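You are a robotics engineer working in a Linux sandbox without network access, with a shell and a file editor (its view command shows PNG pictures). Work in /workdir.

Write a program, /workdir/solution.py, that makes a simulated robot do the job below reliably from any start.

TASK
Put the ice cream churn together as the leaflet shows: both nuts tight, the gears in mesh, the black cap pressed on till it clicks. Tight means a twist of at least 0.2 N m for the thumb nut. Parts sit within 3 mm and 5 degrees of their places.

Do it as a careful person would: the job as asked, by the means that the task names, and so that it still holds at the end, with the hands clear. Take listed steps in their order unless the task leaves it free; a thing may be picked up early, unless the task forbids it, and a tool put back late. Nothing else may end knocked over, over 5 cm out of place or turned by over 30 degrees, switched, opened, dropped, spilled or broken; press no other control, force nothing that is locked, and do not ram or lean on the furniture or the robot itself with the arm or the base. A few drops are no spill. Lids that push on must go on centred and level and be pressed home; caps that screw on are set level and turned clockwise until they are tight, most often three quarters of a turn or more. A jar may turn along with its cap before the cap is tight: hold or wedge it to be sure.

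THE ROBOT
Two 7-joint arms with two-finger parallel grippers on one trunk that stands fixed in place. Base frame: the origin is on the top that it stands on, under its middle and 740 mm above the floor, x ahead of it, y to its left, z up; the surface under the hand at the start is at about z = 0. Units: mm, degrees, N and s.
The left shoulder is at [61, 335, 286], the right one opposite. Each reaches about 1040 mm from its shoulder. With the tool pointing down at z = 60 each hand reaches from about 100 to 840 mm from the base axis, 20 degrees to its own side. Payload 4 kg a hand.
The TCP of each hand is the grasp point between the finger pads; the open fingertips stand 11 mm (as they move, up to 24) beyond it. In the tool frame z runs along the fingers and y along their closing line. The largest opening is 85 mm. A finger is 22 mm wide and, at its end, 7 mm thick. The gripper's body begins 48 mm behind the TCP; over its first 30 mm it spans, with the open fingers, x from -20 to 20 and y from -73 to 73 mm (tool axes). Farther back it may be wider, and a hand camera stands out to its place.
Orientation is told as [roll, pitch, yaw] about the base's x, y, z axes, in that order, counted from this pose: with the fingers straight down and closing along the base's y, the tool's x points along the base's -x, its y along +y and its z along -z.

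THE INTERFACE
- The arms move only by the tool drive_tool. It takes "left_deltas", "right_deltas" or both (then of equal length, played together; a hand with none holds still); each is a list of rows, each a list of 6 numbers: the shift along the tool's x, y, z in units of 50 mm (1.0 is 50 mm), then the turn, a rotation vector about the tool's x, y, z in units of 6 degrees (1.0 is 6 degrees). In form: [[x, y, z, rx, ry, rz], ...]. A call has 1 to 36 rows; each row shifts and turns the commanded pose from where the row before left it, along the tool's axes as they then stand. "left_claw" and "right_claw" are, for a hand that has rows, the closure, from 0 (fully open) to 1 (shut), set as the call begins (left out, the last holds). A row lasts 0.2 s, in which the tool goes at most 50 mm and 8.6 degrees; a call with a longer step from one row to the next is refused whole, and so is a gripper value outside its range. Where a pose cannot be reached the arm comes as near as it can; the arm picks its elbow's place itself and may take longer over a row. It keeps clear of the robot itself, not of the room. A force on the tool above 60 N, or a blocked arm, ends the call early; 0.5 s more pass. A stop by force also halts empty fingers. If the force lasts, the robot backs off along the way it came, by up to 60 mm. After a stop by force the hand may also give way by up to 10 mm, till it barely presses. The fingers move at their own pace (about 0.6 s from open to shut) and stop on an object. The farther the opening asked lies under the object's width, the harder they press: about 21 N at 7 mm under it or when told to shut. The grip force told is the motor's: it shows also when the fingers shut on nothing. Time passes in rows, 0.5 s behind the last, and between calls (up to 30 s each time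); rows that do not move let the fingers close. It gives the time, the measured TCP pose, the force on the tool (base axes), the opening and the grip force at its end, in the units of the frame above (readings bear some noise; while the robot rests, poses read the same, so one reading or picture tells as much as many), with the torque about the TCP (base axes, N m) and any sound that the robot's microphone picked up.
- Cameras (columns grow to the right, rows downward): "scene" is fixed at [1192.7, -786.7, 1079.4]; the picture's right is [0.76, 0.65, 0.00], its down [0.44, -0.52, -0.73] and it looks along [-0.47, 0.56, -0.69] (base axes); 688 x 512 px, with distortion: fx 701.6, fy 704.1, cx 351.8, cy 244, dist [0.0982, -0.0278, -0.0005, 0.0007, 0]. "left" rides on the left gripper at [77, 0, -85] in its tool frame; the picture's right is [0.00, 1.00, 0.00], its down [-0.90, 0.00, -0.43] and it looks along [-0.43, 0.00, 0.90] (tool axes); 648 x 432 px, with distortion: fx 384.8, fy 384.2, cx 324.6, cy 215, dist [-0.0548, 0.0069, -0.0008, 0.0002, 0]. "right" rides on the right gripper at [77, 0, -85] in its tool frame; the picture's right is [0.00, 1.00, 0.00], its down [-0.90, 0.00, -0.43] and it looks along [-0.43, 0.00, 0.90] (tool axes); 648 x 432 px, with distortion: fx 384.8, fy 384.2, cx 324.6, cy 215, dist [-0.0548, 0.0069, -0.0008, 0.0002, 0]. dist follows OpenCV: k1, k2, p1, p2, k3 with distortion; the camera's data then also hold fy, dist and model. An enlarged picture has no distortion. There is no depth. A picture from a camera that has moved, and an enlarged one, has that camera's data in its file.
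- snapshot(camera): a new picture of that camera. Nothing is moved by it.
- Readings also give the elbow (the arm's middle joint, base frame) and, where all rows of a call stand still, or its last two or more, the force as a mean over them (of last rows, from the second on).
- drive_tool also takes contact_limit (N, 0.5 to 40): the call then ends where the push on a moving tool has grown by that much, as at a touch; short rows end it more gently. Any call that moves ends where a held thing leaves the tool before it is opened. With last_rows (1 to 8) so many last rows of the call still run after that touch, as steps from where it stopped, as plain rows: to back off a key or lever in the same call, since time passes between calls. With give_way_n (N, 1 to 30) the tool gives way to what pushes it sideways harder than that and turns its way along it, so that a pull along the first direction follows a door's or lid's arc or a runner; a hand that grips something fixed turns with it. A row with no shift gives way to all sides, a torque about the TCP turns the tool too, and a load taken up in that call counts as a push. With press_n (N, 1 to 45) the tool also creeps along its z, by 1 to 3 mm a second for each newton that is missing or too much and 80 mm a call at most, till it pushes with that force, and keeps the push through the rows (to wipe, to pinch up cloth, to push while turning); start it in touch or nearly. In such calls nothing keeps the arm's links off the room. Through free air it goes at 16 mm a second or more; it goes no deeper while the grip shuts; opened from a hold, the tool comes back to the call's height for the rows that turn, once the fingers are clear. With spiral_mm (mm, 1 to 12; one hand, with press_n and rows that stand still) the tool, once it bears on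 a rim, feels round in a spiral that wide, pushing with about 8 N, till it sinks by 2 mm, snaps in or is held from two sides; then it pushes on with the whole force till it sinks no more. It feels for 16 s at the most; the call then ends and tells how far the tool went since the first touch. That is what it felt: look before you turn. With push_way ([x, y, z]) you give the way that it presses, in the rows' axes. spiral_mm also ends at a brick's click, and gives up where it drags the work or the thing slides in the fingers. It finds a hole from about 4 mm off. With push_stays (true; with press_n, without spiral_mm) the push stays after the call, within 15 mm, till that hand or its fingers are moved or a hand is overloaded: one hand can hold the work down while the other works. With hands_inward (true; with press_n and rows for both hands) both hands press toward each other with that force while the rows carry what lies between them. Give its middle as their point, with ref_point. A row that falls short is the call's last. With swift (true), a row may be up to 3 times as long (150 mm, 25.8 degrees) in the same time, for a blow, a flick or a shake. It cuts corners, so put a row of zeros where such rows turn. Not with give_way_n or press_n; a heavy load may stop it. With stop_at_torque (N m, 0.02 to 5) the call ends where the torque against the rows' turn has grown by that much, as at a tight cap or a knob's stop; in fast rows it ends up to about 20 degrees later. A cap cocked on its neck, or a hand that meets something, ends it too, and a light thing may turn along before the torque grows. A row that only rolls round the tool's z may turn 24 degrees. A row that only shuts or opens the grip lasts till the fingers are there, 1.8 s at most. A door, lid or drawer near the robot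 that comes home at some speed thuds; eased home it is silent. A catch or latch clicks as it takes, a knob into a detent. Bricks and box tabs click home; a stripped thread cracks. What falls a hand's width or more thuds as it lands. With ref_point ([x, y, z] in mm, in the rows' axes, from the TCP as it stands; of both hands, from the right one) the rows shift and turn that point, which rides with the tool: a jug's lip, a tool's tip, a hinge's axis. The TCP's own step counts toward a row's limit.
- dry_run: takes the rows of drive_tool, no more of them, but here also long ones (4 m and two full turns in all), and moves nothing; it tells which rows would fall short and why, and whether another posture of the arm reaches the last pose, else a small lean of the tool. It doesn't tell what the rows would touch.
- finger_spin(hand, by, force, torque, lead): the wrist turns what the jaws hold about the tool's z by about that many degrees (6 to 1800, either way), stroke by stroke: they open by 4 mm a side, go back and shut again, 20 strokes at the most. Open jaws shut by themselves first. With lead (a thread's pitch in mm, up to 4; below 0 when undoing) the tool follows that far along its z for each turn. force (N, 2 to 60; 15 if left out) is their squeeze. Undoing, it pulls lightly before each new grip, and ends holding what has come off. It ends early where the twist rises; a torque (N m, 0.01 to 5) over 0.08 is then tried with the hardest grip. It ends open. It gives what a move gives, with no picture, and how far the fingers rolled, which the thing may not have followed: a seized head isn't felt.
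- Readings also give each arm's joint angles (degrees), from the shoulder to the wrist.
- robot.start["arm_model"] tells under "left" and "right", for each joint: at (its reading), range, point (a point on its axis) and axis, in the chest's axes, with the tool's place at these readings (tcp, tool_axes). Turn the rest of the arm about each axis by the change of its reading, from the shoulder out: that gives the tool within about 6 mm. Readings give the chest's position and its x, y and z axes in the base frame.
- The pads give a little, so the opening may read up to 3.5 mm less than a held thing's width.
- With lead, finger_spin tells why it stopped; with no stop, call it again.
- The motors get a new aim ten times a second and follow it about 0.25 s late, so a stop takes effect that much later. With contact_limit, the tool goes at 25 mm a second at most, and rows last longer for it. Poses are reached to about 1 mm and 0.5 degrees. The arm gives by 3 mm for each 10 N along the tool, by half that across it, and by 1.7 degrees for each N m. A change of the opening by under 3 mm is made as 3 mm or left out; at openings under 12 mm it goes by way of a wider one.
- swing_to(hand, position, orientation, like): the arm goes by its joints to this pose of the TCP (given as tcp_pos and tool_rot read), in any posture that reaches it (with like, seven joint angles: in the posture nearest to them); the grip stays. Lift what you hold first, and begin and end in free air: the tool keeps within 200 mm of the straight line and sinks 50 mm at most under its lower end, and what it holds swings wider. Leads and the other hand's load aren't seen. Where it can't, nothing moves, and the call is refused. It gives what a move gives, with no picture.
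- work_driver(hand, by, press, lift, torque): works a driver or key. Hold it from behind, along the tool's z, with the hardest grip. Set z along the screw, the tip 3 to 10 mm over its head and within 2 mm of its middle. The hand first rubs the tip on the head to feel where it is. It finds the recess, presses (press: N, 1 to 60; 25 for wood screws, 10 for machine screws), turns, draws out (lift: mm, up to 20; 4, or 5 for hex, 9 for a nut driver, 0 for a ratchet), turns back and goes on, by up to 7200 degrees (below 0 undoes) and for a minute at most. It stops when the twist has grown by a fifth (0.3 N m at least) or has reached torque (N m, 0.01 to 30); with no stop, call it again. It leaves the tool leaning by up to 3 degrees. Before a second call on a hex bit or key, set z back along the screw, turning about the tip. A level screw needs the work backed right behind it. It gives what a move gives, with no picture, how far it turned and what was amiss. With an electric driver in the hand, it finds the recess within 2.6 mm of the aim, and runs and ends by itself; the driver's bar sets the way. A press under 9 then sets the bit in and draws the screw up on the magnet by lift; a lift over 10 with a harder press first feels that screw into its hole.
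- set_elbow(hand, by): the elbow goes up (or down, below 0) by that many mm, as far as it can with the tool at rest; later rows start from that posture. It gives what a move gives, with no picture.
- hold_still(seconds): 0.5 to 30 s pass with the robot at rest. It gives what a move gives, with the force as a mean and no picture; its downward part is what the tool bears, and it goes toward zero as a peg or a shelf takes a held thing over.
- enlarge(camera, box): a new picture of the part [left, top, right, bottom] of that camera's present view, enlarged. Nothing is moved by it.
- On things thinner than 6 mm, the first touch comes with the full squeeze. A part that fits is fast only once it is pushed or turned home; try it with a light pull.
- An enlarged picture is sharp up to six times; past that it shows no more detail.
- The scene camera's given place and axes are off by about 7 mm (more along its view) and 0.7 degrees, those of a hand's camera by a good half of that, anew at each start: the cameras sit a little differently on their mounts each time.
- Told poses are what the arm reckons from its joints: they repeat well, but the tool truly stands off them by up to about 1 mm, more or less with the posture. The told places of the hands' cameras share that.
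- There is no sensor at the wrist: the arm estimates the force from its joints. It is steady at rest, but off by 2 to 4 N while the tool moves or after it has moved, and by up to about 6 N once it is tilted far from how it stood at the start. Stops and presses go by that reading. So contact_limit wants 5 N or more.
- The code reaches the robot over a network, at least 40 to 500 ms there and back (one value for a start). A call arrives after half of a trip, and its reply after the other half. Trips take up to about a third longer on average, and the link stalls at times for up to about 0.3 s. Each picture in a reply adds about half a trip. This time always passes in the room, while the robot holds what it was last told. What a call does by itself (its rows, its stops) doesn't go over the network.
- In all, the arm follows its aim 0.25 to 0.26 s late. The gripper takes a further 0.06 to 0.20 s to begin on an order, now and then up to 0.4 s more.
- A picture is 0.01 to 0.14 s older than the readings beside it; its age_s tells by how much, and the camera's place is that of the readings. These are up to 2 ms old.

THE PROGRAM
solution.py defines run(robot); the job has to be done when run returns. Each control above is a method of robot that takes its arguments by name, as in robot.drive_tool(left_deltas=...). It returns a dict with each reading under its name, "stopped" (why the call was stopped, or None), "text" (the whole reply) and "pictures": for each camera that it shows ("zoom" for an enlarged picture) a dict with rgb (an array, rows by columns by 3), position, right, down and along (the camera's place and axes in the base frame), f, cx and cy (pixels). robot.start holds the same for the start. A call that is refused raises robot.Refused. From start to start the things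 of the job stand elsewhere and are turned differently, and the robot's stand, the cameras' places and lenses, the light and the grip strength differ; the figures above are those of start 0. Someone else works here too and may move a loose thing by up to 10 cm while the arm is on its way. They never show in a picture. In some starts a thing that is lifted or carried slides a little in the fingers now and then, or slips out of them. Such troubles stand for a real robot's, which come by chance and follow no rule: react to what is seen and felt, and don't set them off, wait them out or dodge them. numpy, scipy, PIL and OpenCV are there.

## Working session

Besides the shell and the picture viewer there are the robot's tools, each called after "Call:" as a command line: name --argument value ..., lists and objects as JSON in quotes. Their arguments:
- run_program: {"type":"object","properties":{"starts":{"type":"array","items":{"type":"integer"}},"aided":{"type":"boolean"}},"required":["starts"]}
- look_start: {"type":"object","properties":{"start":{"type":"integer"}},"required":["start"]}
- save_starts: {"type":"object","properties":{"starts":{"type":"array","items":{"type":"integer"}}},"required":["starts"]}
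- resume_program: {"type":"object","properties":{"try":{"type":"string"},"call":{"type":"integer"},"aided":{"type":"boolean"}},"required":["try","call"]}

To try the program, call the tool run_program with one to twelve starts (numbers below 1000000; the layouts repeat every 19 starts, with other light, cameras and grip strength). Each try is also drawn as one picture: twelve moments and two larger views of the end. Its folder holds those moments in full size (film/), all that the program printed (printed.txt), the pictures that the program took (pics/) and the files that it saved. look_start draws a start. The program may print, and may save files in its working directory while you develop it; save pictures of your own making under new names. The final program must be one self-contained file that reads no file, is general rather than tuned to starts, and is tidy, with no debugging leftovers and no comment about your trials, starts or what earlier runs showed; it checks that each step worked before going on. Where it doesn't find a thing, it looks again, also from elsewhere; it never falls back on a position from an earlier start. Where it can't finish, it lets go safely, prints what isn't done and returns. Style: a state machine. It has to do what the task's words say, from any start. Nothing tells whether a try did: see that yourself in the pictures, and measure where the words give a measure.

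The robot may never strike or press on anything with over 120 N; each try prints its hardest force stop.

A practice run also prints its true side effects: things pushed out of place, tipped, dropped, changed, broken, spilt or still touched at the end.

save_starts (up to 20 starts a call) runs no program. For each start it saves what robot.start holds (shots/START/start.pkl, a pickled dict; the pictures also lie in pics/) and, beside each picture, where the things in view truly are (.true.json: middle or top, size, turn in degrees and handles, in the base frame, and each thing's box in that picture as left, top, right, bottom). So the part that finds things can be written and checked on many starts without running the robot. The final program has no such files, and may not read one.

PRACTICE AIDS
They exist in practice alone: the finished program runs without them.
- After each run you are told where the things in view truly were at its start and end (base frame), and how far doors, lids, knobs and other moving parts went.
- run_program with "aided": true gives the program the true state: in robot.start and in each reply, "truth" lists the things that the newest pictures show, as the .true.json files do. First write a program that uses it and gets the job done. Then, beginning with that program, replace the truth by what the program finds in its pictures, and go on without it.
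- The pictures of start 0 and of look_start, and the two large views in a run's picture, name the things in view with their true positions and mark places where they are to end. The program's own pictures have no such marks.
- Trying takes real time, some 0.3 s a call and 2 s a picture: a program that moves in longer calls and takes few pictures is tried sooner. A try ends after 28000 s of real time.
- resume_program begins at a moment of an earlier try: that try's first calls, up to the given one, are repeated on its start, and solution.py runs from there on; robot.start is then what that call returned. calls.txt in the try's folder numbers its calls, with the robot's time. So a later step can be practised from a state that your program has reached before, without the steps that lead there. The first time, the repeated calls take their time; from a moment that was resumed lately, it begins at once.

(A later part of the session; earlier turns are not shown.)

Call:
run_program --starts '[215,207,222,223,224,225,226,227,228,229,230,231]'

```text
start 215: the program ran to its end; ended at 1274 s after 362 calls; force stops 0; side effects: none; picture: runs/022_start215/film.png
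truly, at the start (base frame, mm): steel canister middle [385.0, -375.0, 69.0], turned -175.0 degrees; freezer block middle [555.0, -155.0, 64.0], turned -90.0 degrees; freezer block middle [555.0, -243.0, 64.0], turned 90.0 degrees; freezer block middle [415.0, -165.0, 64.0], turned 90.0 degrees; freezer block middle [375.0, -262.0, 64.0], turned -147.0 degrees; churn paddle middle [395.0, 260.0, 94.0], turned 90.0 degrees; white canister lid middle [622.0, -348.0, 25.0], turned 84.0 degrees; red bridge middle [480.0, 171.0, 36.0], turned 0.0 degrees; small gear middle [625.0, 289.0, 22.0], turned -171.0 degrees; crank gear middle [550.0, 270.0, 31.0], turned 90.0 degrees; thumb nut middle [384.0, 355.0, 19.0], turned 89.0 degrees; thumb nut middle [534.0, 409.0, 12.0], turned -175.0 degrees; pin cap middle [483.0, 351.0, 20.0], turned 71.0 degrees; churn pail middle [450.0, -5.0, 95.0], turned 90.0 degrees; ice cream churn leaflet middle [207.0, 64.0, 133.0], turned 92.0 degrees; ice cream churn board middle [480.0, -5.0, 17.0], turned 90.0 degrees
truly, at the end (base frame, mm): steel canister middle [451.0, -5.0, 79.0], turned -112.0 degrees; freezer block middle [490.0, -45.0, 74.0], turned -45.0 degrees; freezer block middle [490.0, 36.0, 74.0], turned 45.0 degrees; freezer block middle [411.0, 35.0, 74.0], turned 135.0 degrees; freezer block middle [410.0, -43.0, 74.0], turned -135.0 degrees; white canister lid middle [450.0, -4.0, 143.0], turned 112.0 degrees; red bridge middle [430.0, -4.0, 176.0], turned 90.0 degrees; small gear middle [450.0, -5.0, 181.0], turned 150.0 degrees; crank gear middle [408.0, -4.0, 191.0], turned 64.0 degrees; thumb nut middle [450.0, -93.0, 178.0], turned 21.0 degrees; thumb nut middle [451.0, 83.0, 178.0], turned 79.0 degrees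; pin cap middle [408.0, -4.0, 190.0], turned 24.0 degrees; yellow t-shirt middle [172.0, -609.0, 33.0], its own corners (two of the hem, then the upper outer ends) [[187.0, -565.0, 1.0], [191.0, -620.0, 1.0], [191.0, -708.0, 1.0], [120.0, -564.0, 1.0]], the middle of its top edge [170.0, -639.0, 57.0], 19% lying open
The churn is put together.

start 207: the program ran to its end; ended at 1279 s after 392 calls; force stops 0; side effects: none; picture: runs/022_start207/film.png
truly, at the start (base frame, mm): steel canister middle [552.0, -369.0, 69.0], turned 174.0 degrees; freezer block middle [662.0, -180.0, 64.0], turned 75.0 degrees; freezer block middle [655.0, -243.0, 64.0], turned 90.0 degrees; freezer block middle [454.0, -142.0, 64.0], turned -95.0 degrees; freezer block middle [515.0, -233.0, 64.0], turned -90.0 degrees; churn paddle middle [495.0, 260.0, 94.0], turned 90.0 degrees; white canister lid middle [678.0, -338.0, 25.0], turned -149.0 degrees; red bridge middle [580.0, 171.0, 36.0], turned 0.0 degrees; small gear middle [431.0, 227.0, 22.0], turned -148.0 degrees; crank gear middle [495.0, 370.0, 31.0], turned -79.0 degrees; thumb nut middle [722.0, 165.0, 19.0], turned -133.0 degrees; thumb nut middle [528.0, 249.0, 19.0], turned 84.0 degrees; pin cap middle [437.0, 291.0, 20.0], turned 67.0 degrees; ice cream churn leaflet middle [250.0, 16.0, 133.0], turned 78.0 degrees; churn pail middle [550.0, -5.0, 95.0], turned 90.0 degrees; ice cream churn board middle [580.0, -5.0, 17.0], turned 90.0 degrees
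truly, at the end (base frame, mm): steel canister middle [549.0, -5.0, 79.0], turned -165.0 degrees; freezer block middle [591.0, 34.0, 74.0], turned 44.0 degrees; freezer block middle [511.0, 35.0, 74.0], turned 134.0 degrees; freezer block middle [588.0, -45.0, 74.0], turned -45.0 degrees; freezer block middle [509.0, -44.0, 74.0], turned -135.0 degrees; white canister lid middle [549.0, -5.0, 143.0], turned -121.0 degrees; red bridge middle [528.0, -4.0, 176.0], turned 90.0 degrees; small gear middle [549.0, -5.0, 181.0], turned -119.0 degrees; crank gear middle [507.0, -4.0, 191.0], turned -104.0 degrees; thumb nut middle [549.0, -93.0, 178.0], turned -161.0 degrees; thumb nut middle [550.0, 83.0, 178.0], turned 49.0 degrees; pin cap middle [507.0, -4.0, 190.0], turned 46.0 degrees; yellow t-shirt middle [272.0, -609.0, 33.0], its own corners (two of the hem, then the upper outer ends) [[287.0, -565.0, 1.0], [291.0, -620.0, 1.0], [291.0, -708.0, 1.0], [220.0, -564.0, 1.0]], the middle of its top edge [270.0, -639.0, 57.0], 19% lying open
approach: the canister has been moved
approach: the freezer block has been moved
insert: the paddle stays 4 mm above its seat
The churn is put together.

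start 222: the program ran to its end; ended at 1323 s after 370 calls; force stops 0; side effects: none; picture: runs/022_start222/film.png
truly, at the start (base frame, mm): steel canister middle [245.0, -241.0, 69.0], turned -106.0 degrees; freezer block middle [492.0, -178.0, 64.0], turned -118.0 degrees; freezer block middle [433.0, -211.0, 64.0], turned 45.0 degrees; freezer block middle [374.0, -47.0, 64.0], turned -137.0 degrees; freezer block middle [341.0, -104.0, 64.0], turned -135.0 degrees; churn paddle middle [675.0, 258.0, 94.0], turned 45.0 degrees; white canister lid middle [374.0, -334.0, 25.0], turned 113.0 degrees; red bridge middle [672.0, 135.0, 36.0], turned -45.0 degrees; small gear middle [817.0, 89.0, 22.0], turned 78.0 degrees; crank gear middle [901.0, 162.0, 31.0], turned 106.0 degrees; thumb nut middle [704.0, 393.0, 10.0], turned -61.0 degrees; thumb nut middle [760.0, 315.0, 19.0], turned 132.0 degrees; pin cap middle [665.0, 293.0, 20.0], turned 132.0 degrees; ice cream churn leaflet middle [396.0, 293.0, 133.0], turned 49.0 degrees; churn pail middle [527.0, 32.0, 95.0], turned 45.0 degrees; ice cream churn board middle [548.0, 11.0, 17.0], turned 45.0 degrees
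truly, at the end (base frame, mm): steel canister middle [528.0, 33.0, 79.0], turned -67.0 degrees; freezer block middle [584.0, 31.0, 74.0], turned 0.0 degrees; freezer block middle [527.0, 87.0, 74.0], turned 90.0 degrees; freezer block middle [471.0, 33.0, 74.0], turned -179.0 degrees; freezer block middle [527.0, -24.0, 74.0], turned -90.0 degrees; churn paddle middle [528.0, 33.0, 108.0], turned 15.0 degrees; white canister lid middle [528.0, 32.0, 143.0], turned -142.0 degrees; red bridge middle [513.0, 48.0, 176.0], turned 45.0 degrees; small gear middle [528.0, 33.0, 181.0], turned 112.0 degrees; crank gear middle [498.0, 63.0, 191.0], turned 91.0 degrees; thumb nut middle [465.0, -30.0, 178.0], turned -176.0 degrees; thumb nut middle [589.0, 94.0, 178.0], turned 95.0 degrees; pin cap middle [498.0, 63.0, 190.0], turned 110.0 degrees; ice cream churn leaflet middle [396.0, 293.0, 133.0], turned 49.0 degrees
The churn is put together.

start 223: the program ran to its end; ended at 1178 s after 376 calls; force stops 0; side effects: none; picture: runs/022_start223/film.png
truly, at the start (base frame, mm): steel canister middle [686.0, -219.0, 69.0], turned 135.0 degrees; freezer block middle [643.0, 0.0, 64.0], turned -45.0 degrees; freezer block middle [665.0, -60.0, 64.0], turned -48.0 degrees; freezer block middle [504.0, -125.0, 64.0], turned 149.0 degrees; freezer block middle [557.0, -170.0, 64.0], turned -39.0 degrees; churn paddle middle [237.0, 180.0, 94.0], turned 135.0 degrees; white canister lid middle [780.0, -164.0, 25.0], turned 49.0 degrees; red bridge middle [360.0, 177.0, 36.0], turned 45.0 degrees; small gear middle [308.0, 327.0, 22.0], turned -43.0 degrees; crank gear middle [305.0, 244.0, 31.0], turned -139.0 degrees; thumb nut middle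 [282.0, 399.0, 19.0], turned -42.0 degrees; thumb nut middle [239.0, 105.0, 19.0], turned 160.0 degrees; pin cap middle [192.0, 145.0, 20.0], turned -93.0 degrees; ice cream churn leaflet middle [251.0, -154.0, 133.0], turned 144.0 degrees; churn pail middle [463.0, 32.0, 95.0], turned 135.0 degrees; ice cream churn board middle [484.0, 53.0, 17.0], turned 135.0 degrees
truly, at the end (base frame, mm): steel canister middle [464.0, 32.0, 79.0], turned 165.0 degrees; freezer block middle [463.0, 88.0, 74.0], turned 90.0 degrees; freezer block middle [461.0, -25.0, 74.0], turned -90.0 degrees; freezer block middle [405.0, 32.0, 74.0], turned -180.0 degrees; freezer block middle [519.0, 32.0, 74.0], turned 0.0 degrees; churn paddle middle [463.0, 32.0, 108.0], turned 105.0 degrees; white canister lid middle [463.0, 32.0, 143.0], turned 84.0 degrees; red bridge middle [448.0, 16.0, 176.0], turned 135.0 degrees; small gear middle [462.0, 32.0, 181.0], turned -78.0 degrees; crank gear middle [432.0, 1.0, 191.0], turned 174.0 degrees; thumb nut middle [401.0, 94.0, 178.0], turned -145.0 degrees; thumb nut middle [525.0, -30.0, 178.0], turned 126.0 degrees; pin cap middle [433.0, 1.0, 190.0], turned -61.0 degrees
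The churn is put together.

start 224: the program ran to its end; ended at 1650 s after 471 calls; force stops 0; side effects: none; picture: runs/022_start224/film.png
truly, at the start (base frame, mm): steel canister middle [231.0, -209.0, 69.0], turned 164.0 degrees; freezer block middle [495.0, -148.0, 64.0], turned -135.0 degrees; freezer block middle [433.0, -211.0, 64.0], turned 45.0 degrees; freezer block middle [389.0, -57.0, 64.0], turned 45.0 degrees; freezer block middle [273.0, -94.0, 64.0], turned 18.0 degrees; churn paddle middle [675.0, 258.0, 94.0], turned 45.0 degrees; white canister lid middle [349.0, -368.0, 21.0], turned 63.0 degrees; red bridge middle [672.0, 135.0, 36.0], turned -45.0 degrees; small gear middle [832.0, 337.0, 12.0], turned -49.0 degrees; crank gear middle [716.0, 207.0, 31.0], turned 134.0 degrees; thumb nut middle [712.0, -6.0, 19.0], turned -26.0 degrees; thumb nut middle [606.0, 258.0, 19.0], turned -148.0 degrees; pin cap middle [716.0, 367.0, 20.0], turned -132.0 degrees; ice cream churn leaflet middle [355.0, 275.0, 133.0], turned 60.0 degrees; churn pail middle [527.0, 32.0, 95.0], turned 45.0 degrees; ice cream churn board middle [548.0, 11.0, 17.0], turned 45.0 degrees
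truly, at the end (base frame, mm): steel canister middle [528.0, 32.0, 79.0], turned -128.0 degrees; freezer block middle [472.0, 32.0, 74.0], turned -179.0 degrees; freezer block middle [528.0, 87.0, 74.0], turned 90.0 degrees; freezer block middle [583.0, 31.0, 74.0], turned 0.0 degrees; freezer block middle [528.0, -25.0, 74.0], turned -90.0 degrees; white canister lid middle [528.0, 32.0, 143.0], turned 172.0 degrees; red bridge middle [513.0, 47.0, 176.0], turned 45.0 degrees; small gear middle [529.0, 32.0, 181.0], turned -165.0 degrees; crank gear middle [497.0, 62.0, 191.0], turned 93.0 degrees; thumb nut middle [589.0, 94.0, 178.0], turned -86.0 degrees; thumb nut middle [465.0, -30.0, 178.0], turned 135.0 degrees; pin cap middle [498.0, 62.0, 190.0], turned -166.0 degrees; ice cream churn leaflet middle [355.0, 275.0, 133.0], turned 60.0 degrees
approach: the canister has been moved
insert: the freezer block has gone down beside its seat
carry: the freezer block slipped out of the fingers
carry: the small gear slipped out of the fingers
The churn is put together.

start 225: the program ran to its end; ended at 1261 s after 387 calls; force stops 0; side effects: none; picture: runs/022_start225/film.png
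truly, at the start (base frame, mm): steel canister middle [452.0, -345.0, 69.0], turned -136.0 degrees; freezer block middle [621.0, -156.0, 64.0], turned -93.0 degrees; freezer block middle [605.0, -243.0, 64.0], turned 90.0 degrees; freezer block middle [465.0, -165.0, 64.0], turned 90.0 degrees; freezer block middle [410.0, -233.0, 64.0], turned 106.0 degrees; churn paddle middle [445.0, 260.0, 94.0], turned 90.0 degrees; white canister lid middle [620.0, -389.0, 25.0], turned 5.0 degrees; red bridge middle [530.0, 171.0, 36.0], turned 0.0 degrees; small gear middle [519.0, 286.0, 22.0], turned 82.0 degrees; crank gear middle [689.0, 311.0, 29.0], turned 107.0 degrees; thumb nut middle [667.0, 431.0, 8.0], turned 24.0 degrees; thumb nut middle [400.0, 298.0, 19.0], turned -70.0 degrees; pin cap middle [580.0, 249.0, 20.0], turned 4.0 degrees; churn pail middle [500.0, -5.0, 95.0], turned 90.0 degrees; ice cream churn board middle [530.0, -5.0, 17.0], turned 90.0 degrees; ice cream churn leaflet middle [220.0, -25.0, 133.0], turned 83.0 degrees
truly, at the end (base frame, mm): steel canister middle [500.0, -4.0, 79.0], turned -105.0 degrees; freezer block middle [542.0, -43.0, 74.0], turned -45.0 degrees; freezer block middle [540.0, 35.0, 74.0], turned 45.0 degrees; freezer block middle [460.0, -43.0, 74.0], turned -135.0 degrees; freezer block middle [460.0, 34.0, 74.0], turned 135.0 degrees; white canister lid middle [500.0, -4.0, 143.0], turned 53.0 degrees; red bridge middle [479.0, -4.0, 176.0], turned 90.0 degrees; small gear middle [500.0, -3.0, 181.0], turned 60.0 degrees; crank gear middle [457.0, -4.0, 191.0], turned 80.0 degrees; thumb nut middle [500.0, 83.0, 178.0], turned -56.0 degrees; thumb nut middle [500.0, -93.0, 178.0], turned -130.0 degrees;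 pin cap middle [457.0, -4.0, 190.0], turned 8.0 degrees; yellow t-shirt middle [222.0, -609.0, 33.0], its own corners (two of the hem, then the upper outer ends) [[237.0, -565.0, 1.0], [241.0, -620.0, 1.0], [241.0, -708.0, 1.0], [170.0, -564.0, 1.0]], the middle of its top edge [220.0, -639.0, 57.0], 19% lying open
The churn is put together.

start 226: the program ran to its end; ended at 1190 s after 394 calls; force stops 0; side effects: none; picture: runs/022_start226/film.png
truly, at the start (base frame, mm): steel canister middle [552.0, -369.0, 69.0], turned 174.0 degrees; freezer block middle [662.0, -180.0, 64.0], turned 75.0 degrees; freezer block middle [655.0, -243.0, 64.0], turned 90.0 degrees; freezer block middle [454.0, -142.0, 64.0], turned -95.0 degrees; freezer block middle [515.0, -233.0, 64.0], turned -90.0 degrees; churn paddle middle [495.0, 260.0, 94.0], turned 90.0 degrees; white canister lid middle [678.0, -338.0, 25.0], turned -149.0 degrees; red bridge middle [580.0, 171.0, 36.0], turned 0.0 degrees; small gear middle [431.0, 227.0, 22.0], turned -148.0 degrees; crank gear middle [495.0, 370.0, 31.0], turned -79.0 degrees; thumb nut middle [722.0, 165.0, 19.0], turned -133.0 degrees; thumb nut middle [528.0, 249.0, 19.0], turned 84.0 degrees; pin cap middle [437.0, 291.0, 20.0], turned 67.0 degrees; churn pail middle [550.0, -5.0, 95.0], turned 90.0 degrees; ice cream churn leaflet middle [250.0, 16.0, 133.0], turned 78.0 degrees; ice cream churn board middle [580.0, -5.0, 17.0], turned 90.0 degrees
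truly, at the end (base frame, mm): steel canister middle [549.0, -5.0, 79.0], turned -157.0 degrees; freezer block middle [589.0, 35.0, 74.0], turned 44.0 degrees; freezer block middle [511.0, 34.0, 74.0], turned 135.0 degrees; freezer block middle [590.0, -43.0, 74.0], turned -46.0 degrees; freezer block middle [510.0, -44.0, 74.0], turned -135.0 degrees; churn paddle middle [550.0, -5.0, 108.0], turned 60.0 degrees; white canister lid middle [550.0, -5.0, 143.0], turned -120.0 degrees; red bridge middle [529.0, -4.0, 176.0], turned 89.0 degrees; small gear middle [550.0, -5.0, 181.0], turned -120.0 degrees; crank gear middle [508.0, -4.0, 191.0], turned -118.0 degrees; thumb nut middle [550.0, -93.0, 178.0], turned -107.0 degrees; thumb nut middle [550.0, 83.0, 178.0], turned 49.0 degrees; pin cap middle [508.0, -4.0, 190.0], turned 34.0 degrees; yellow t-shirt middle [272.0, -609.0, 33.0], its own corners (two of the hem, then the upper outer ends) [[287.0, -565.0, 1.0], [291.0, -620.0, 1.0], [291.0, -708.0, 1.0], [220.0, -564.0, 1.0]], the middle of its top edge [270.0, -639.0, 57.0], 19% lying open
carry: the thumb nut slipped out of the fingers
The churn is put together.

start 227: the program ran to its end; ended at 1200 s after 381 calls; force stops 0; side effects: none; picture: runs/022_start227/film.png
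truly, at the start (base frame, mm): steel canister middle [425.0, -374.0, 69.0], turned 160.0 degrees; freezer block middle [555.0, -155.0, 64.0], turned -90.0 degrees; freezer block middle [563.0, -255.0, 64.0], turned 71.0 degrees; freezer block middle [430.0, -170.0, 64.0], turned -88.0 degrees; freezer block middle [415.0, -233.0, 64.0], turned -90.0 degrees; churn paddle middle [395.0, 260.0, 94.0], turned 90.0 degrees; white canister lid middle [568.0, -436.0, 19.0], turned -53.0 degrees; red bridge middle [480.0, 171.0, 36.0], turned 0.0 degrees; small gear middle [355.0, 404.0, 17.0], turned 166.0 degrees; crank gear middle [462.0, 264.0, 31.0], turned -25.0 degrees; thumb nut middle [627.0, 191.0, 19.0], turned -70.0 degrees; thumb nut middle [345.0, 286.0, 19.0], turned 75.0 degrees; pin cap middle [606.0, 296.0, 20.0], turned 22.0 degrees; churn pail middle [450.0, -5.0, 95.0], turned 90.0 degrees; ice cream churn leaflet middle [167.0, -47.0, 133.0], turned 87.0 degrees; ice cream churn board middle [480.0, -5.0, 17.0], turned 90.0 degrees
truly, at the end (base frame, mm): steel canister middle [449.0, -5.0, 79.0], turned -143.0 degrees; freezer block middle [490.0, 35.0, 74.0], turned 46.0 degrees; freezer block middle [412.0, 36.0, 74.0], turned 135.0 degrees; freezer block middle [410.0, -43.0, 74.0], turned -135.0 degrees; freezer block middle [489.0, -45.0, 74.0], turned -46.0 degrees; churn paddle middle [449.0, -5.0, 108.0], turned 58.0 degrees; white canister lid middle [449.0, -4.0, 143.0], turned 52.0 degrees; red bridge middle [429.0, -4.0, 176.0], turned 89.0 degrees; small gear middle [449.0, -5.0, 181.0], turned 56.0 degrees; crank gear middle [407.0, -3.0, 191.0], turned -68.0 degrees; thumb nut middle [449.0, -93.0, 178.0], turned -131.0 degrees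; thumb nut middle [450.0, 83.0, 178.0], turned 18.0 degrees; pin cap middle [407.0, -3.0, 190.0], turned -33.0 degrees; yellow t-shirt middle [172.0, -609.0, 33.0], its own corners (two of the hem, then the upper outer ends) [[187.0, -565.0, 1.0], [191.0, -620.0, 1.0], [191.0, -708.0, 1.0], [120.0, -564.0, 1.0]], the middle of its top edge [170.0, -639.0, 57.0], 19% lying open
verify: the freezer block isn't home
The churn is put together.

start 228: the program ran to its end; ended at 1251 s after 386 calls; force stops 0; side effects: none; picture: runs/022_start228/film.png
truly, at the start (base frame, mm): steel canister middle [448.0, -375.0, 65.0], turned -102.0 degrees; freezer block middle [605.0, -105.0, 64.0], turned -90.0 degrees; freezer block middle [605.0, -193.0, 64.0], turned 90.0 degrees; freezer block middle [465.0, -115.0, 64.0], turned 90.0 degrees; freezer block middle [465.0, -183.0, 64.0], turned -90.0 degrees; churn paddle middle [445.0, 310.0, 94.0], turned 90.0 degrees; white canister lid middle [559.0, -295.0, 25.0], turned -84.0 degrees; red bridge middle [530.0, 221.0, 36.0], turned 0.0 degrees; small gear middle [673.0, 455.0, 17.0], turned 172.0 degrees; crank gear middle [695.0, 102.0, 28.0], turned -95.0 degrees; thumb nut middle [662.0, 214.0, 19.0], turned -30.0 degrees; thumb nut middle [497.0, 334.0, 19.0], turned -36.0 degrees; pin cap middle [397.0, 360.0, 20.0], turned 130.0 degrees; ice cream churn leaflet middle [236.0, 71.0, 133.0], turned 86.0 degrees; churn pail middle [500.0, 45.0, 95.0], turned 90.0 degrees; yellow t-shirt middle [222.0, -559.0, 33.0], its own corners (two of the hem, then the upper outer ends) [[237.0, -515.0, 1.0], [241.0, -570.0, 1.0], [241.0, -658.0, 1.0], [170.0, -514.0, 1.0]], the middle of its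 top edge [220.0, -589.0, 57.0], 19% lying open
truly, at the end (base frame, mm): steel canister middle [500.0, 44.0, 79.0], turned -30.0 degrees; freezer block middle [539.0, 85.0, 74.0], turned 45.0 degrees; freezer block middle [459.0, 6.0, 74.0], turned -135.0 degrees; freezer block middle [459.0, 85.0, 74.0], turned 135.0 degrees; freezer block middle [540.0, 4.0, 74.0], turned -45.0 degrees; churn paddle middle [500.0, 45.0, 108.0], turned 60.0 degrees; white canister lid middle [500.0, 45.0, 143.0], turned -91.0 degrees; red bridge middle [479.0, 46.0, 176.0], turned 90.0 degrees; small gear middle [500.0, 45.0, 181.0], turned 61.0 degrees; crank gear middle [457.0, 46.0, 191.0], turned -80.0 degrees; thumb nut middle [500.0, -43.0, 178.0], turned -72.0 degrees; thumb nut middle [500.0, 133.0, 178.0], turned -72.0 degrees; pin cap middle [458.0, 46.0, 190.0], turned 55.0 degrees; yellow t-shirt middle [222.0, -559.0, 33.0], its own corners (two of the hem, then the upper outer ends) [[237.0, -515.0, 1.0], [241.0, -570.0, 1.0], [241.0, -658.0, 1.0], [170.0, -514.0, 1.0]], the middle of its top edge [220.0, -589.0, 57.0], 19% lying open
carry: the freezer block slipped out of the fingers
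grasp: the crank gear slipped out of the fingers
The churn is put together.

start 229: the program ran to its end; ended at 1241 s after 408 calls; force stops 0; side effects: none; picture: runs/022_start229/film.png
truly, at the start (base frame, mm): steel canister middle [538.0, -373.0, 66.0], turned 58.0 degrees; freezer block middle [655.0, -105.0, 64.0], turned -90.0 degrees; freezer block middle [655.0, -193.0, 64.0], turned 90.0 degrees; freezer block middle [515.0, -115.0, 64.0], turned 90.0 degrees; freezer block middle [490.0, -227.0, 64.0], turned 175.0 degrees; churn paddle middle [495.0, 310.0, 94.0], turned 90.0 degrees; white canister lid middle [683.0, -298.0, 25.0], turned -141.0 degrees; red bridge middle [580.0, 221.0, 36.0], turned 0.0 degrees; small gear middle [717.0, 296.0, 22.0], turned -90.0 degrees; crank gear middle [556.0, 348.0, 31.0], turned 95.0 degrees; thumb nut middle [739.0, 404.0, 10.0], turned -154.0 degrees; thumb nut middle [641.0, 459.0, 12.0], turned 4.0 degrees; pin cap middle [439.0, 307.0, 20.0], turned 118.0 degrees; ice cream churn leaflet middle [279.0, 16.0, 133.0], turned 83.0 degrees; churn pail middle [550.0, 45.0, 95.0], turned 90.0 degrees; ice cream churn board middle [580.0, 45.0, 17.0], turned 90.0 degrees
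truly, at the end (base frame, mm): steel canister middle [551.0, 44.0, 79.0], turned 120.0 degrees; freezer block middle [590.0, 83.0, 74.0], turned 45.0 degrees; freezer block middle [589.0, 5.0, 74.0], turned -45.0 degrees; freezer block middle [510.0, 85.0, 74.0], turned 135.0 degrees; freezer block middle [510.0, 5.0, 74.0], turned -135.0 degrees; white canister lid middle [551.0, 44.0, 143.0], turned -98.0 degrees; red bridge middle [530.0, 45.0, 176.0], turned 89.0 degrees; small gear middle [552.0, 45.0, 181.0], turned -121.0 degrees; crank gear middle [508.0, 45.0, 191.0], turned 65.0 degrees; thumb nut middle [551.0, 133.0, 178.0], turned -176.0 degrees; thumb nut middle [550.0, -43.0, 178.0], turned 131.0 degrees; pin cap middle [508.0, 45.0, 190.0], turned 87.0 degrees; yellow t-shirt middle [272.0, -559.0, 33.0], its own corners (two of the hem, then the upper outer ends) [[287.0, -515.0, 1.0], [291.0, -570.0, 1.0], [291.0, -658.0, 1.0], [220.0, -514.0, 1.0]], the middle of its top edge [270.0, -589.0, 57.0], 19% lying open
approach: the canister has been moved
The churn is put together.

start 230: the program ran to its end; ended at 1391 s after 456 calls; force stops 0; side effects: none; picture: runs/022_start230/film.png
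truly, at the start (base frame, mm): steel canister middle [480.0, -292.0, 69.0], turned -15.0 degrees; freezer block middle [655.0, -105.0, 64.0], turned -90.0 degrees; freezer block middle [676.0, -214.0, 64.0], turned -106.0 degrees; freezer block middle [515.0, -115.0, 64.0], turned 90.0 degrees; freezer block middle [515.0, -183.0, 64.0], turned -90.0 degrees; churn paddle middle [495.0, 310.0, 94.0], turned 90.0 degrees; white canister lid middle [705.0, -322.0, 25.0], turned -86.0 degrees; red bridge middle [580.0, 221.0, 36.0], turned 0.0 degrees; small gear middle [760.0, 206.0, 12.0], turned -125.0 degrees; crank gear middle [727.0, 428.0, 31.0], turned 165.0 degrees; thumb nut middle [672.0, 61.0, 19.0], turned 136.0 degrees; thumb nut middle [722.0, 352.0, 19.0], turned -98.0 degrees; pin cap middle [550.0, 278.0, 20.0], turned 100.0 degrees; ice cream churn leaflet middle [301.0, -61.0, 133.0], turned 86.0 degrees; churn pail middle [550.0, 45.0, 95.0], turned 90.0 degrees; ice cream churn board middle [580.0, 45.0, 17.0], turned 90.0 degrees
truly, at the end (base frame, mm): steel canister middle [550.0, 46.0, 79.0], turned 0.0 degrees; freezer block middle [509.0, 6.0, 74.0], turned -136.0 degrees; freezer block middle [590.0, 85.0, 74.0], turned 45.0 degrees; freezer block middle [511.0, 85.0, 74.0], turned 135.0 degrees; freezer block middle [589.0, 4.0, 74.0], turned -45.0 degrees; churn paddle middle [550.0, 46.0, 108.0], turned 60.0 degrees; white canister lid middle [550.0, 46.0, 143.0], turned -45.0 degrees; red bridge middle [529.0, 45.0, 176.0], turned 90.0 degrees; small gear middle [550.0, 46.0, 181.0], turned 66.0 degrees; crank gear middle [507.0, 45.0, 191.0], turned 125.0 degrees; thumb nut middle [550.0, -43.0, 178.0], turned 93.0 degrees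; thumb nut middle [550.0, 133.0, 178.0], turned -149.0 degrees; pin cap middle [508.0, 45.0, 190.0], turned 45.0 degrees; yellow t-shirt middle [272.0, -559.0, 33.0], its own corners (two of the hem, then the upper outer ends) [[287.0, -515.0, 1.0], [291.0, -570.0, 1.0], [291.0, -658.0, 1.0], [220.0, -514.0, 1.0]], the middle of its top edge [270.0, -589.0, 57.0], 19% lying open
insert: the freezer block has gone down beside its seat
insert: the freezer block has gone down beside its seat
grasp: the fingers didn't close on the thumb nut as they should
The churn is put together.

start 231: the program ran to its end; ended at 1279 s after 405 calls; force stops 0; side effects: none; picture: runs/022_start231/film.png
truly, at the start (base frame, mm): steel canister middle [480.0, -438.0, 69.0], turned -175.0 degrees; freezer block middle [640.0, -147.0, 64.0], turned -160.0 degrees; freezer block middle [605.0, -293.0, 64.0], turned 90.0 degrees; freezer block middle [465.0, -215.0, 64.0], turned 90.0 degrees; freezer block middle [465.0, -283.0, 64.0], turned -90.0 degrees; churn paddle middle [445.0, 210.0, 94.0], turned 90.0 degrees; white canister lid middle [646.0, -453.0, 25.0], turned -99.0 degrees; red bridge middle [530.0, 121.0, 36.0], turned 0.0 degrees; small gear middle [652.0, 36.0, 22.0], turned -11.0 degrees; crank gear middle [570.0, 239.0, 31.0], turned -174.0 degrees; thumb nut middle [662.0, 244.0, 19.0], turned 122.0 degrees; thumb nut middle [687.0, 360.0, 12.0], turned 159.0 degrees; pin cap middle [413.0, 254.0, 20.0], turned -79.0 degrees; churn pail middle [500.0, -55.0, 95.0], turned 90.0 degrees; ice cream churn leaflet middle [212.0, -8.0, 133.0], turned 92.0 degrees; ice cream churn board middle [530.0, -55.0, 17.0], turned 90.0 degrees
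truly, at the end (base frame, mm): steel canister middle [500.0, -55.0, 79.0], turned -143.0 degrees; freezer block middle [541.0, -16.0, 74.0], turned 45.0 degrees; freezer block middle [461.0, -93.0, 74.0], turned -136.0 degrees; freezer block middle [462.0, -16.0, 74.0], turned 135.0 degrees; freezer block middle [540.0, -96.0, 74.0], turned -45.0 degrees; churn paddle middle [499.0, -54.0, 108.0], turned 59.0 degrees; white canister lid middle [499.0, -54.0, 143.0], turned -60.0 degrees; red bridge middle [479.0, -54.0, 176.0], turned 89.0 degrees; small gear middle [500.0, -53.0, 181.0], turned -31.0 degrees; crank gear middle [458.0, -53.0, 191.0], turned 139.0 degrees; thumb nut middle [500.0, 33.0, 178.0], turned 63.0 degrees; thumb nut middle [500.0, -143.0, 178.0], turned -86.0 degrees; pin cap middle [458.0, -53.0, 190.0], turned -126.0 degrees; yellow t-shirt middle [222.0, -659.0, 33.0], its own corners (two of the hem, then the upper outer ends) [[237.0, -615.0, 1.0], [241.0, -670.0, 1.0], [241.0, -758.0, 1.0], [170.0, -614.0, 1.0]], the middle of its top edge [220.0, -689.0, 57.0], 19% lying open
carry: the lid slipped out of the fingers
The churn is put together.
```

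```bash
cd /workdir/dev; ls ../runs | tail -15; diff -rq src src_v9; for s in 207 224 227 228 229 230 231 226; do echo "== $s"; grep -n "TROUBLE" -B3 ../runs/022_start$s/log.txt | grep -v "STATE" | cut -c1-230; done
```

```text
020_start219
020_start220
020_start221
022_start207
022_start215
022_start222
022_start223
022_start224
022_start225
022_start226
022_start227
022_start228
022_start229
022_start230
022_start231
== 207
69-[62 201s r564 c84]     drive_tool {'right_deltas': 6, 'right_claw': 0.0} [566.4, -412.3, 289.7] [0.1, -0.1, 107.0] [-1.0, -2.7, 0.0] 85.1 j [80.3, -59.3]  
70-[64 204s r569 c85]     drive_tool {'right_deltas': 8, 'right_claw': 0.0} [602.6, -246.3, 288.4] [0.2, 0.0, 136.9] [0.5, -1.1, -1.9] 85.1 j [83.8, -50.5]  
71-[65 204s r573 c86] RECOG 015_65_recog_canister [ 553.26 -369.07   66.77] match 0.75 len 1334 merit 1265 (551.2 -370.4 10.0 yaw -5.3 tilt 0.2)
72:[65 204s r573 c86] TROUBLE approach the canister has been moved
--
200-[158 415s r983 c127]     drive_tool {'right_deltas': 6, 'right_claw': 0.0} [598.7, -155.7, 280.6] [17.4, 9.7, -104.1] [2.5, -2.3, 2.6] 85.1 j [51.9, 48.6]  
201-[160 418s r988 c127]     drive_tool {'right_deltas': 8, 'right_claw': 0.0} [640.2, -320.8, 280.0] [10.4, 17.2, -133.9] [0.7, -0.5, 1.2] 85.1 j [52.9, 46.1]  
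202-[161 418s r991 c128] RECOG 048_161_recog_freezerblock [ 660.98 -182.17   62.88] match 0.59 len 631 merit 371 (662.3 -176.0 11.6 yaw 75.3 tilt 0.5)
203:[161 418s r991 c129] TROUBLE approach the freezer block has been moved
--
258-[203 516s r1186 c147]     drive_tool {'left_deltas': 6, 'contact_limit': 6.0} [544.9, -4.1, 198.9] [-0.4, 0.1, 149.4] [-1.3, 2.1, 0.7] 5.8 j [74.1, -7.2] stopped in row 5 (left hand): the force on the tool changed by as much a
259-[204 534s r1238 c147]     drive_tool {'left_deltas': 5, 'press_n': 8.0, 'push_way': [-0.0017453283658983095, 0.006981249664896758, 0.9999741076557992], 'spiral_mm': 3.0} [541.9, -3.9, 198.0] [-0.5, 0.4, 149.4] [2.2, 0.7, 6.6] 
260-[205 535s r1242 c147]     drive_tool {'left_deltas': 2} [541.5, -3.8, 198.0] [-0.6, 0.3, 149.4] [1.9, 1.0, 2.8] 5.8 j [73.4, -7.5]  
261:[205 535s r1242 c147] TROUBLE insert the paddle stays 4 mm above its seat
== 224
84-[71 257s r674 c115]     drive_tool {'right_deltas': 12, 'right_claw': 0.0} [251.5, -296.6, 289.8] [14.3, -5.9, 149.2] [-1.1, -0.2, 0.8] 85.3 j [82.6, -49.0]  
85-[73 260s r679 c115]     drive_tool {'right_deltas': 8, 'right_claw': 0.0} [268.0, -96.1, 274.0] [-0.2, -0.2, 179.9] [-0.9, -1.0, 0.2] 85.3 j [67.0, -49.1]  
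86-[74 260s r683 c117] RECOG 014_74_recog_canister [ 230.51 -210.35   69.42] match 0.58 len 874 merit 855 (230.3 -207.8 11.1 yaw 5.8 tilt 0.1)
87:[74 260s r683 c117] TROUBLE approach the canister has been moved
--
171-[136 413s r963 c142]     drive_tool {'right_deltas': 5} [526.7, 91.0, 257.1] [0.0, -0.8, -89.5] [0.0, -1.4, -2.1] 18.1 j [93.7, 37.7]  
172-[137 420s r973 c142]     drive_tool {'right_deltas': 28, 'contact_limit': 6.0} [527.4, 91.7, 141.3] [0.0, -0.8, -89.5] [-1.3, -1.4, -0.7] 18.1 j [76.9, 33.4] stopped in row 27 (right hand): the force on the tool changed by as 
173-[138 420s r982 c148] HELD 036_138_held_freezerblock match 0.61 len 108 tool axes d=[-5.36  0.33  4.62] r=[-0.28 -2.98 -0.04] hold [ -0.75   0.36 119.43]
174:[138 420s r982 c148] TROUBLE insert the freezer block has gone down beside its seat
--
212-[165 485s r1100 c157] HELD 047_165_held_freezerblock match 0.64 len 284 tool axes d=[-0.62 -0.03  0.28] r=[-0.07 -0.29  0.28] hold [  3.38  -0.03 114.2 ]
213-[166 488s r1105 c157]     drive_tool {'right_deltas': 17} [389.5, -55.6, 250.7] [-0.2, 0.9, -134.5] [-0.9, -1.2, 0.2] 0.0 j [66.1, 0.4] stopped in row 5 (right hand): the held thing left the tool; the commanded pose is now the
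214:[166 488s r1105 c157] TROUBLE carry the freezer block slipped out of the fingers
--
550-[373 1371s r2673 c251] HELD 172_373_held_smallgear match 0.88 len 264 tool axes d=[ 0.45  0.06 -0.05] r=[-0.44 -0.22 -0.61] hold [-2.73  0.06 16.71]
551-[374 1380s r2687 c251]     drive_tool {'left_deltas': 36} [377.5, -112.8, 271.0] [4.5, 17.3, 18.5] [1.6, -2.0, 0.1] 0.0 j [95.8, 101.5] stopped in row 35 (left hand): the held thing left the tool; the commanded pose is now the
552:[374 1380s r2687 c251] TROUBLE carry the small gear slipped out of the fingers
== 227
120-[98 257s r724 c100] TRACK 028_98_track_freezerblock match 0.44 len 275 (495.0 -47.1 21.4 yaw -45.7 tilt 0.0) d=[-0.43  0.57 -0.45] r=[ 0.01  0.04 -0.78]
121-[98 257s r725 c100] TRACK 029_98_track_freezerblock match 0.44 len 282 (495.4 -46.4 22.8 yaw -45.6 tilt 0.1) d=[-0.04  1.22 -2.05] r=[ 0.05  0.08 -0.69]
122-[98 257s r725 c100] TRACK 030_98_track_freezerblock match 0.45 len 309 (495.6 -47.4 24.9 yaw -43.4 tilt 0.2) d=[ 0.17  0.21 -3.01] r=[-0.02 -0.16  1.52]
123:[98 257s r725 c100] TROUBLE verify the freezer block isn't home
== 228
156-[122 323s r833 c114] HELD 036_122_held_freezerblock match 0.54 len 292 tool axes d=[ 0.5  -0.57 -1.06] r=[ 0.26 -0.28 -0.04] hold [ -3.5   -0.57 112.86]
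157-[123 327s r839 c114]     drive_tool {'right_deltas': 29} [578.0, -155.1, 319.5] [0.1, -0.1, 115.9] [0.6, -0.1, 1.1] 0.0 j [88.9, -86.3] stopped in row 11 (right hand): the held thing left the tool; the commanded pose is now th
158:[123 327s r839 c114] TROUBLE carry the freezer block slipped out of the fingers
--
495-[327 1129s r2426 c204]     drive_tool {'left_deltas': 12, 'contact_limit': 6.0} [691.8, 105.4, 25.7] [8.4, 2.7, 146.1] [1.1, 0.2, -0.5] 85.1 j [65.9, 19.3]  
496-[328 1130s r2429 c204]     drive_tool {'left_deltas': 1, 'left_claw': 1.0} [691.9, 105.4, 25.8] [8.5, 2.7, 146.1] [1.2, -0.1, -0.7] 63.5 j [65.9, 19.4]  
497-[329 1132s r2431 c204]     drive_tool {'left_deltas': 6} [691.1, 105.0, 57.7] [8.4, 2.9, 146.1] [1.3, 0.1, -1.1] 0.0 j [68.7, 18.9] stopped in row 5 (left hand): the held thing left the tool; the commanded pose is now the meas
498:[329 1132s r2432 c204] TROUBLE grasp the crank gear slipped out of the fingers
== 229
65-[57 178s r546 c86]     drive_tool {'right_deltas': 5, 'right_claw': 0.0} [540.3, -419.5, 289.0] [-0.2, -0.2, 92.3] [-1.4, -0.3, -2.6] 84.9 j [77.5, -78.2]  
66-[59 181s r551 c86]     drive_tool {'right_deltas': 8, 'right_claw': 0.0} [617.6, -268.3, 286.0] [0.5, -0.1, 122.1] [-1.4, -2.4, 0.0] 84.9 j [85.6, -68.8]  
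67-[60 181s r556 c88] RECOG 014_60_recog_canister [ 538.38 -372.27   64.96] match 0.84 len 1479 merit 1493 (538.3 -358.2 9.1 yaw -1.6 tilt 14.6)
68:[60 181s r556 c88] TROUBLE approach the canister has been moved
== 230
165-[130 326s r850 c115]     drive_tool {'right_deltas': 5} [509.7, 5.0, 256.4] [0.3, -0.3, -135.4] [-0.3, -0.2, 0.3] 18.0 j [80.4, 2.7]  
166-[131 333s r860 c115]     drive_tool {'right_deltas': 28, 'contact_limit': 6.0} [510.1, 4.5, 137.2] [0.2, -0.4, -135.4] [-0.7, -0.1, 0.2] 18.0 j [62.7, 1.4] stopped in row 28 (right hand): the force on the tool changed by as mu
167-[132 333s r864 c116] HELD 038_132_held_freezerblock match 0.67 len 138 tool axes d=[-4.73 -0.47  0.05] r=[ 0.3  -3.27  0.23] hold [ -8.58  -0.52 114.09]
168:[132 333s r864 c116] TROUBLE insert the freezer block has gone down beside its seat
--
181-[142 363s r931 c131]     drive_tool {'right_deltas': 5} [510.2, 5.6, 256.0] [0.1, -0.2, -135.5] [-0.2, 0.1, -0.5] 18.0 j [80.2, 2.9]  
182-[143 369s r941 c131]     drive_tool {'right_deltas': 28, 'contact_limit': 6.0} [509.1, 5.2, 137.2] [0.1, -0.2, -135.5] [0.4, -0.5, -0.6] 18.0 j [62.4, 1.5] stopped in row 28 (right hand): the force on the tool changed by as mu
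183-[144 369s r944 c132] HELD 042_144_held_freezerblock match 0.68 len 140 tool axes d=[-4.77 -0.42  0.02] r=[ 0.26 -3.31  0.35] hold [ -9.01  -0.44 114.02]
184:[144 369s r944 c132] TROUBLE insert the freezer block has gone down beside its seat
--
411-[278 657s r1496 c192]     drive_tool {'left_deltas': 12, 'contact_limit': 6.0} [722.0, 352.3, 39.5] [0.0, -0.5, -82.7] [1.4, 0.2, -1.7] 47.3 j [67.7, -84.6]  
412-[279 659s r1498 c192]     drive_tool {'left_deltas': 1, 'left_claw': 1.0} [722.0, 352.4, 39.5] [0.0, -0.5, -82.7] [1.4, 0.1, -1.7] 0.0 j [67.7, -84.7]  
413-[280 660s r1499 c192]     drive_tool {'left_deltas': 1, 'left_claw': 0.45} [722.1, 352.3, 39.6] [0.0, -0.5, -82.7] [1.3, 0.3, -1.6] 46.8 j [67.7, -84.7]  
414:[280 660s r1499 c192] TROUBLE grasp the fingers didn't close on the thumb nut as they should
== 231
285-[186 477s r1207 c154] HELD 098_186_held_lid match 0.80 len 299 tool axes d=[0.3  0.11 0.5 ] r=[-0.44  0.12  0.29] hold [ 0.3   0.11 37.53]
286-[187 482s r1217 c155]     drive_tool {'right_deltas': 25} [545.5, -180.4, 270.9] [-0.3, -0.2, 114.9] [0.7, 0.3, -1.1] 0.0 j [76.2, -77.2] stopped in row 18 (right hand): the held thing left the tool; the commanded pose is now 
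287:[187 482s r1217 c155] TROUBLE carry the lid slipped out of the fingers
== 226
410-[273 766s r1832 c158] HELD 140_273_held_thumbnut match 0.93 len 126 tool axes d=[-0.22 -0.14 -0.06] r=[0.9  0.07 0.16] hold [-0.22 -0.14 28.03]
411-[274 768s r1837 c158]     drive_tool {'left_deltas': 19} [721.9, 165.6, 158.5] [-0.2, 0.0, 92.2] [0.2, -0.3, -0.1] 0.0 j [86.4, 68.5] stopped in row 5 (left hand): the held thing left the tool; the commanded pose is now the me
412:[274 768s r1837 c158] TROUBLE carry the thumb nut slipped out of the fingers
```

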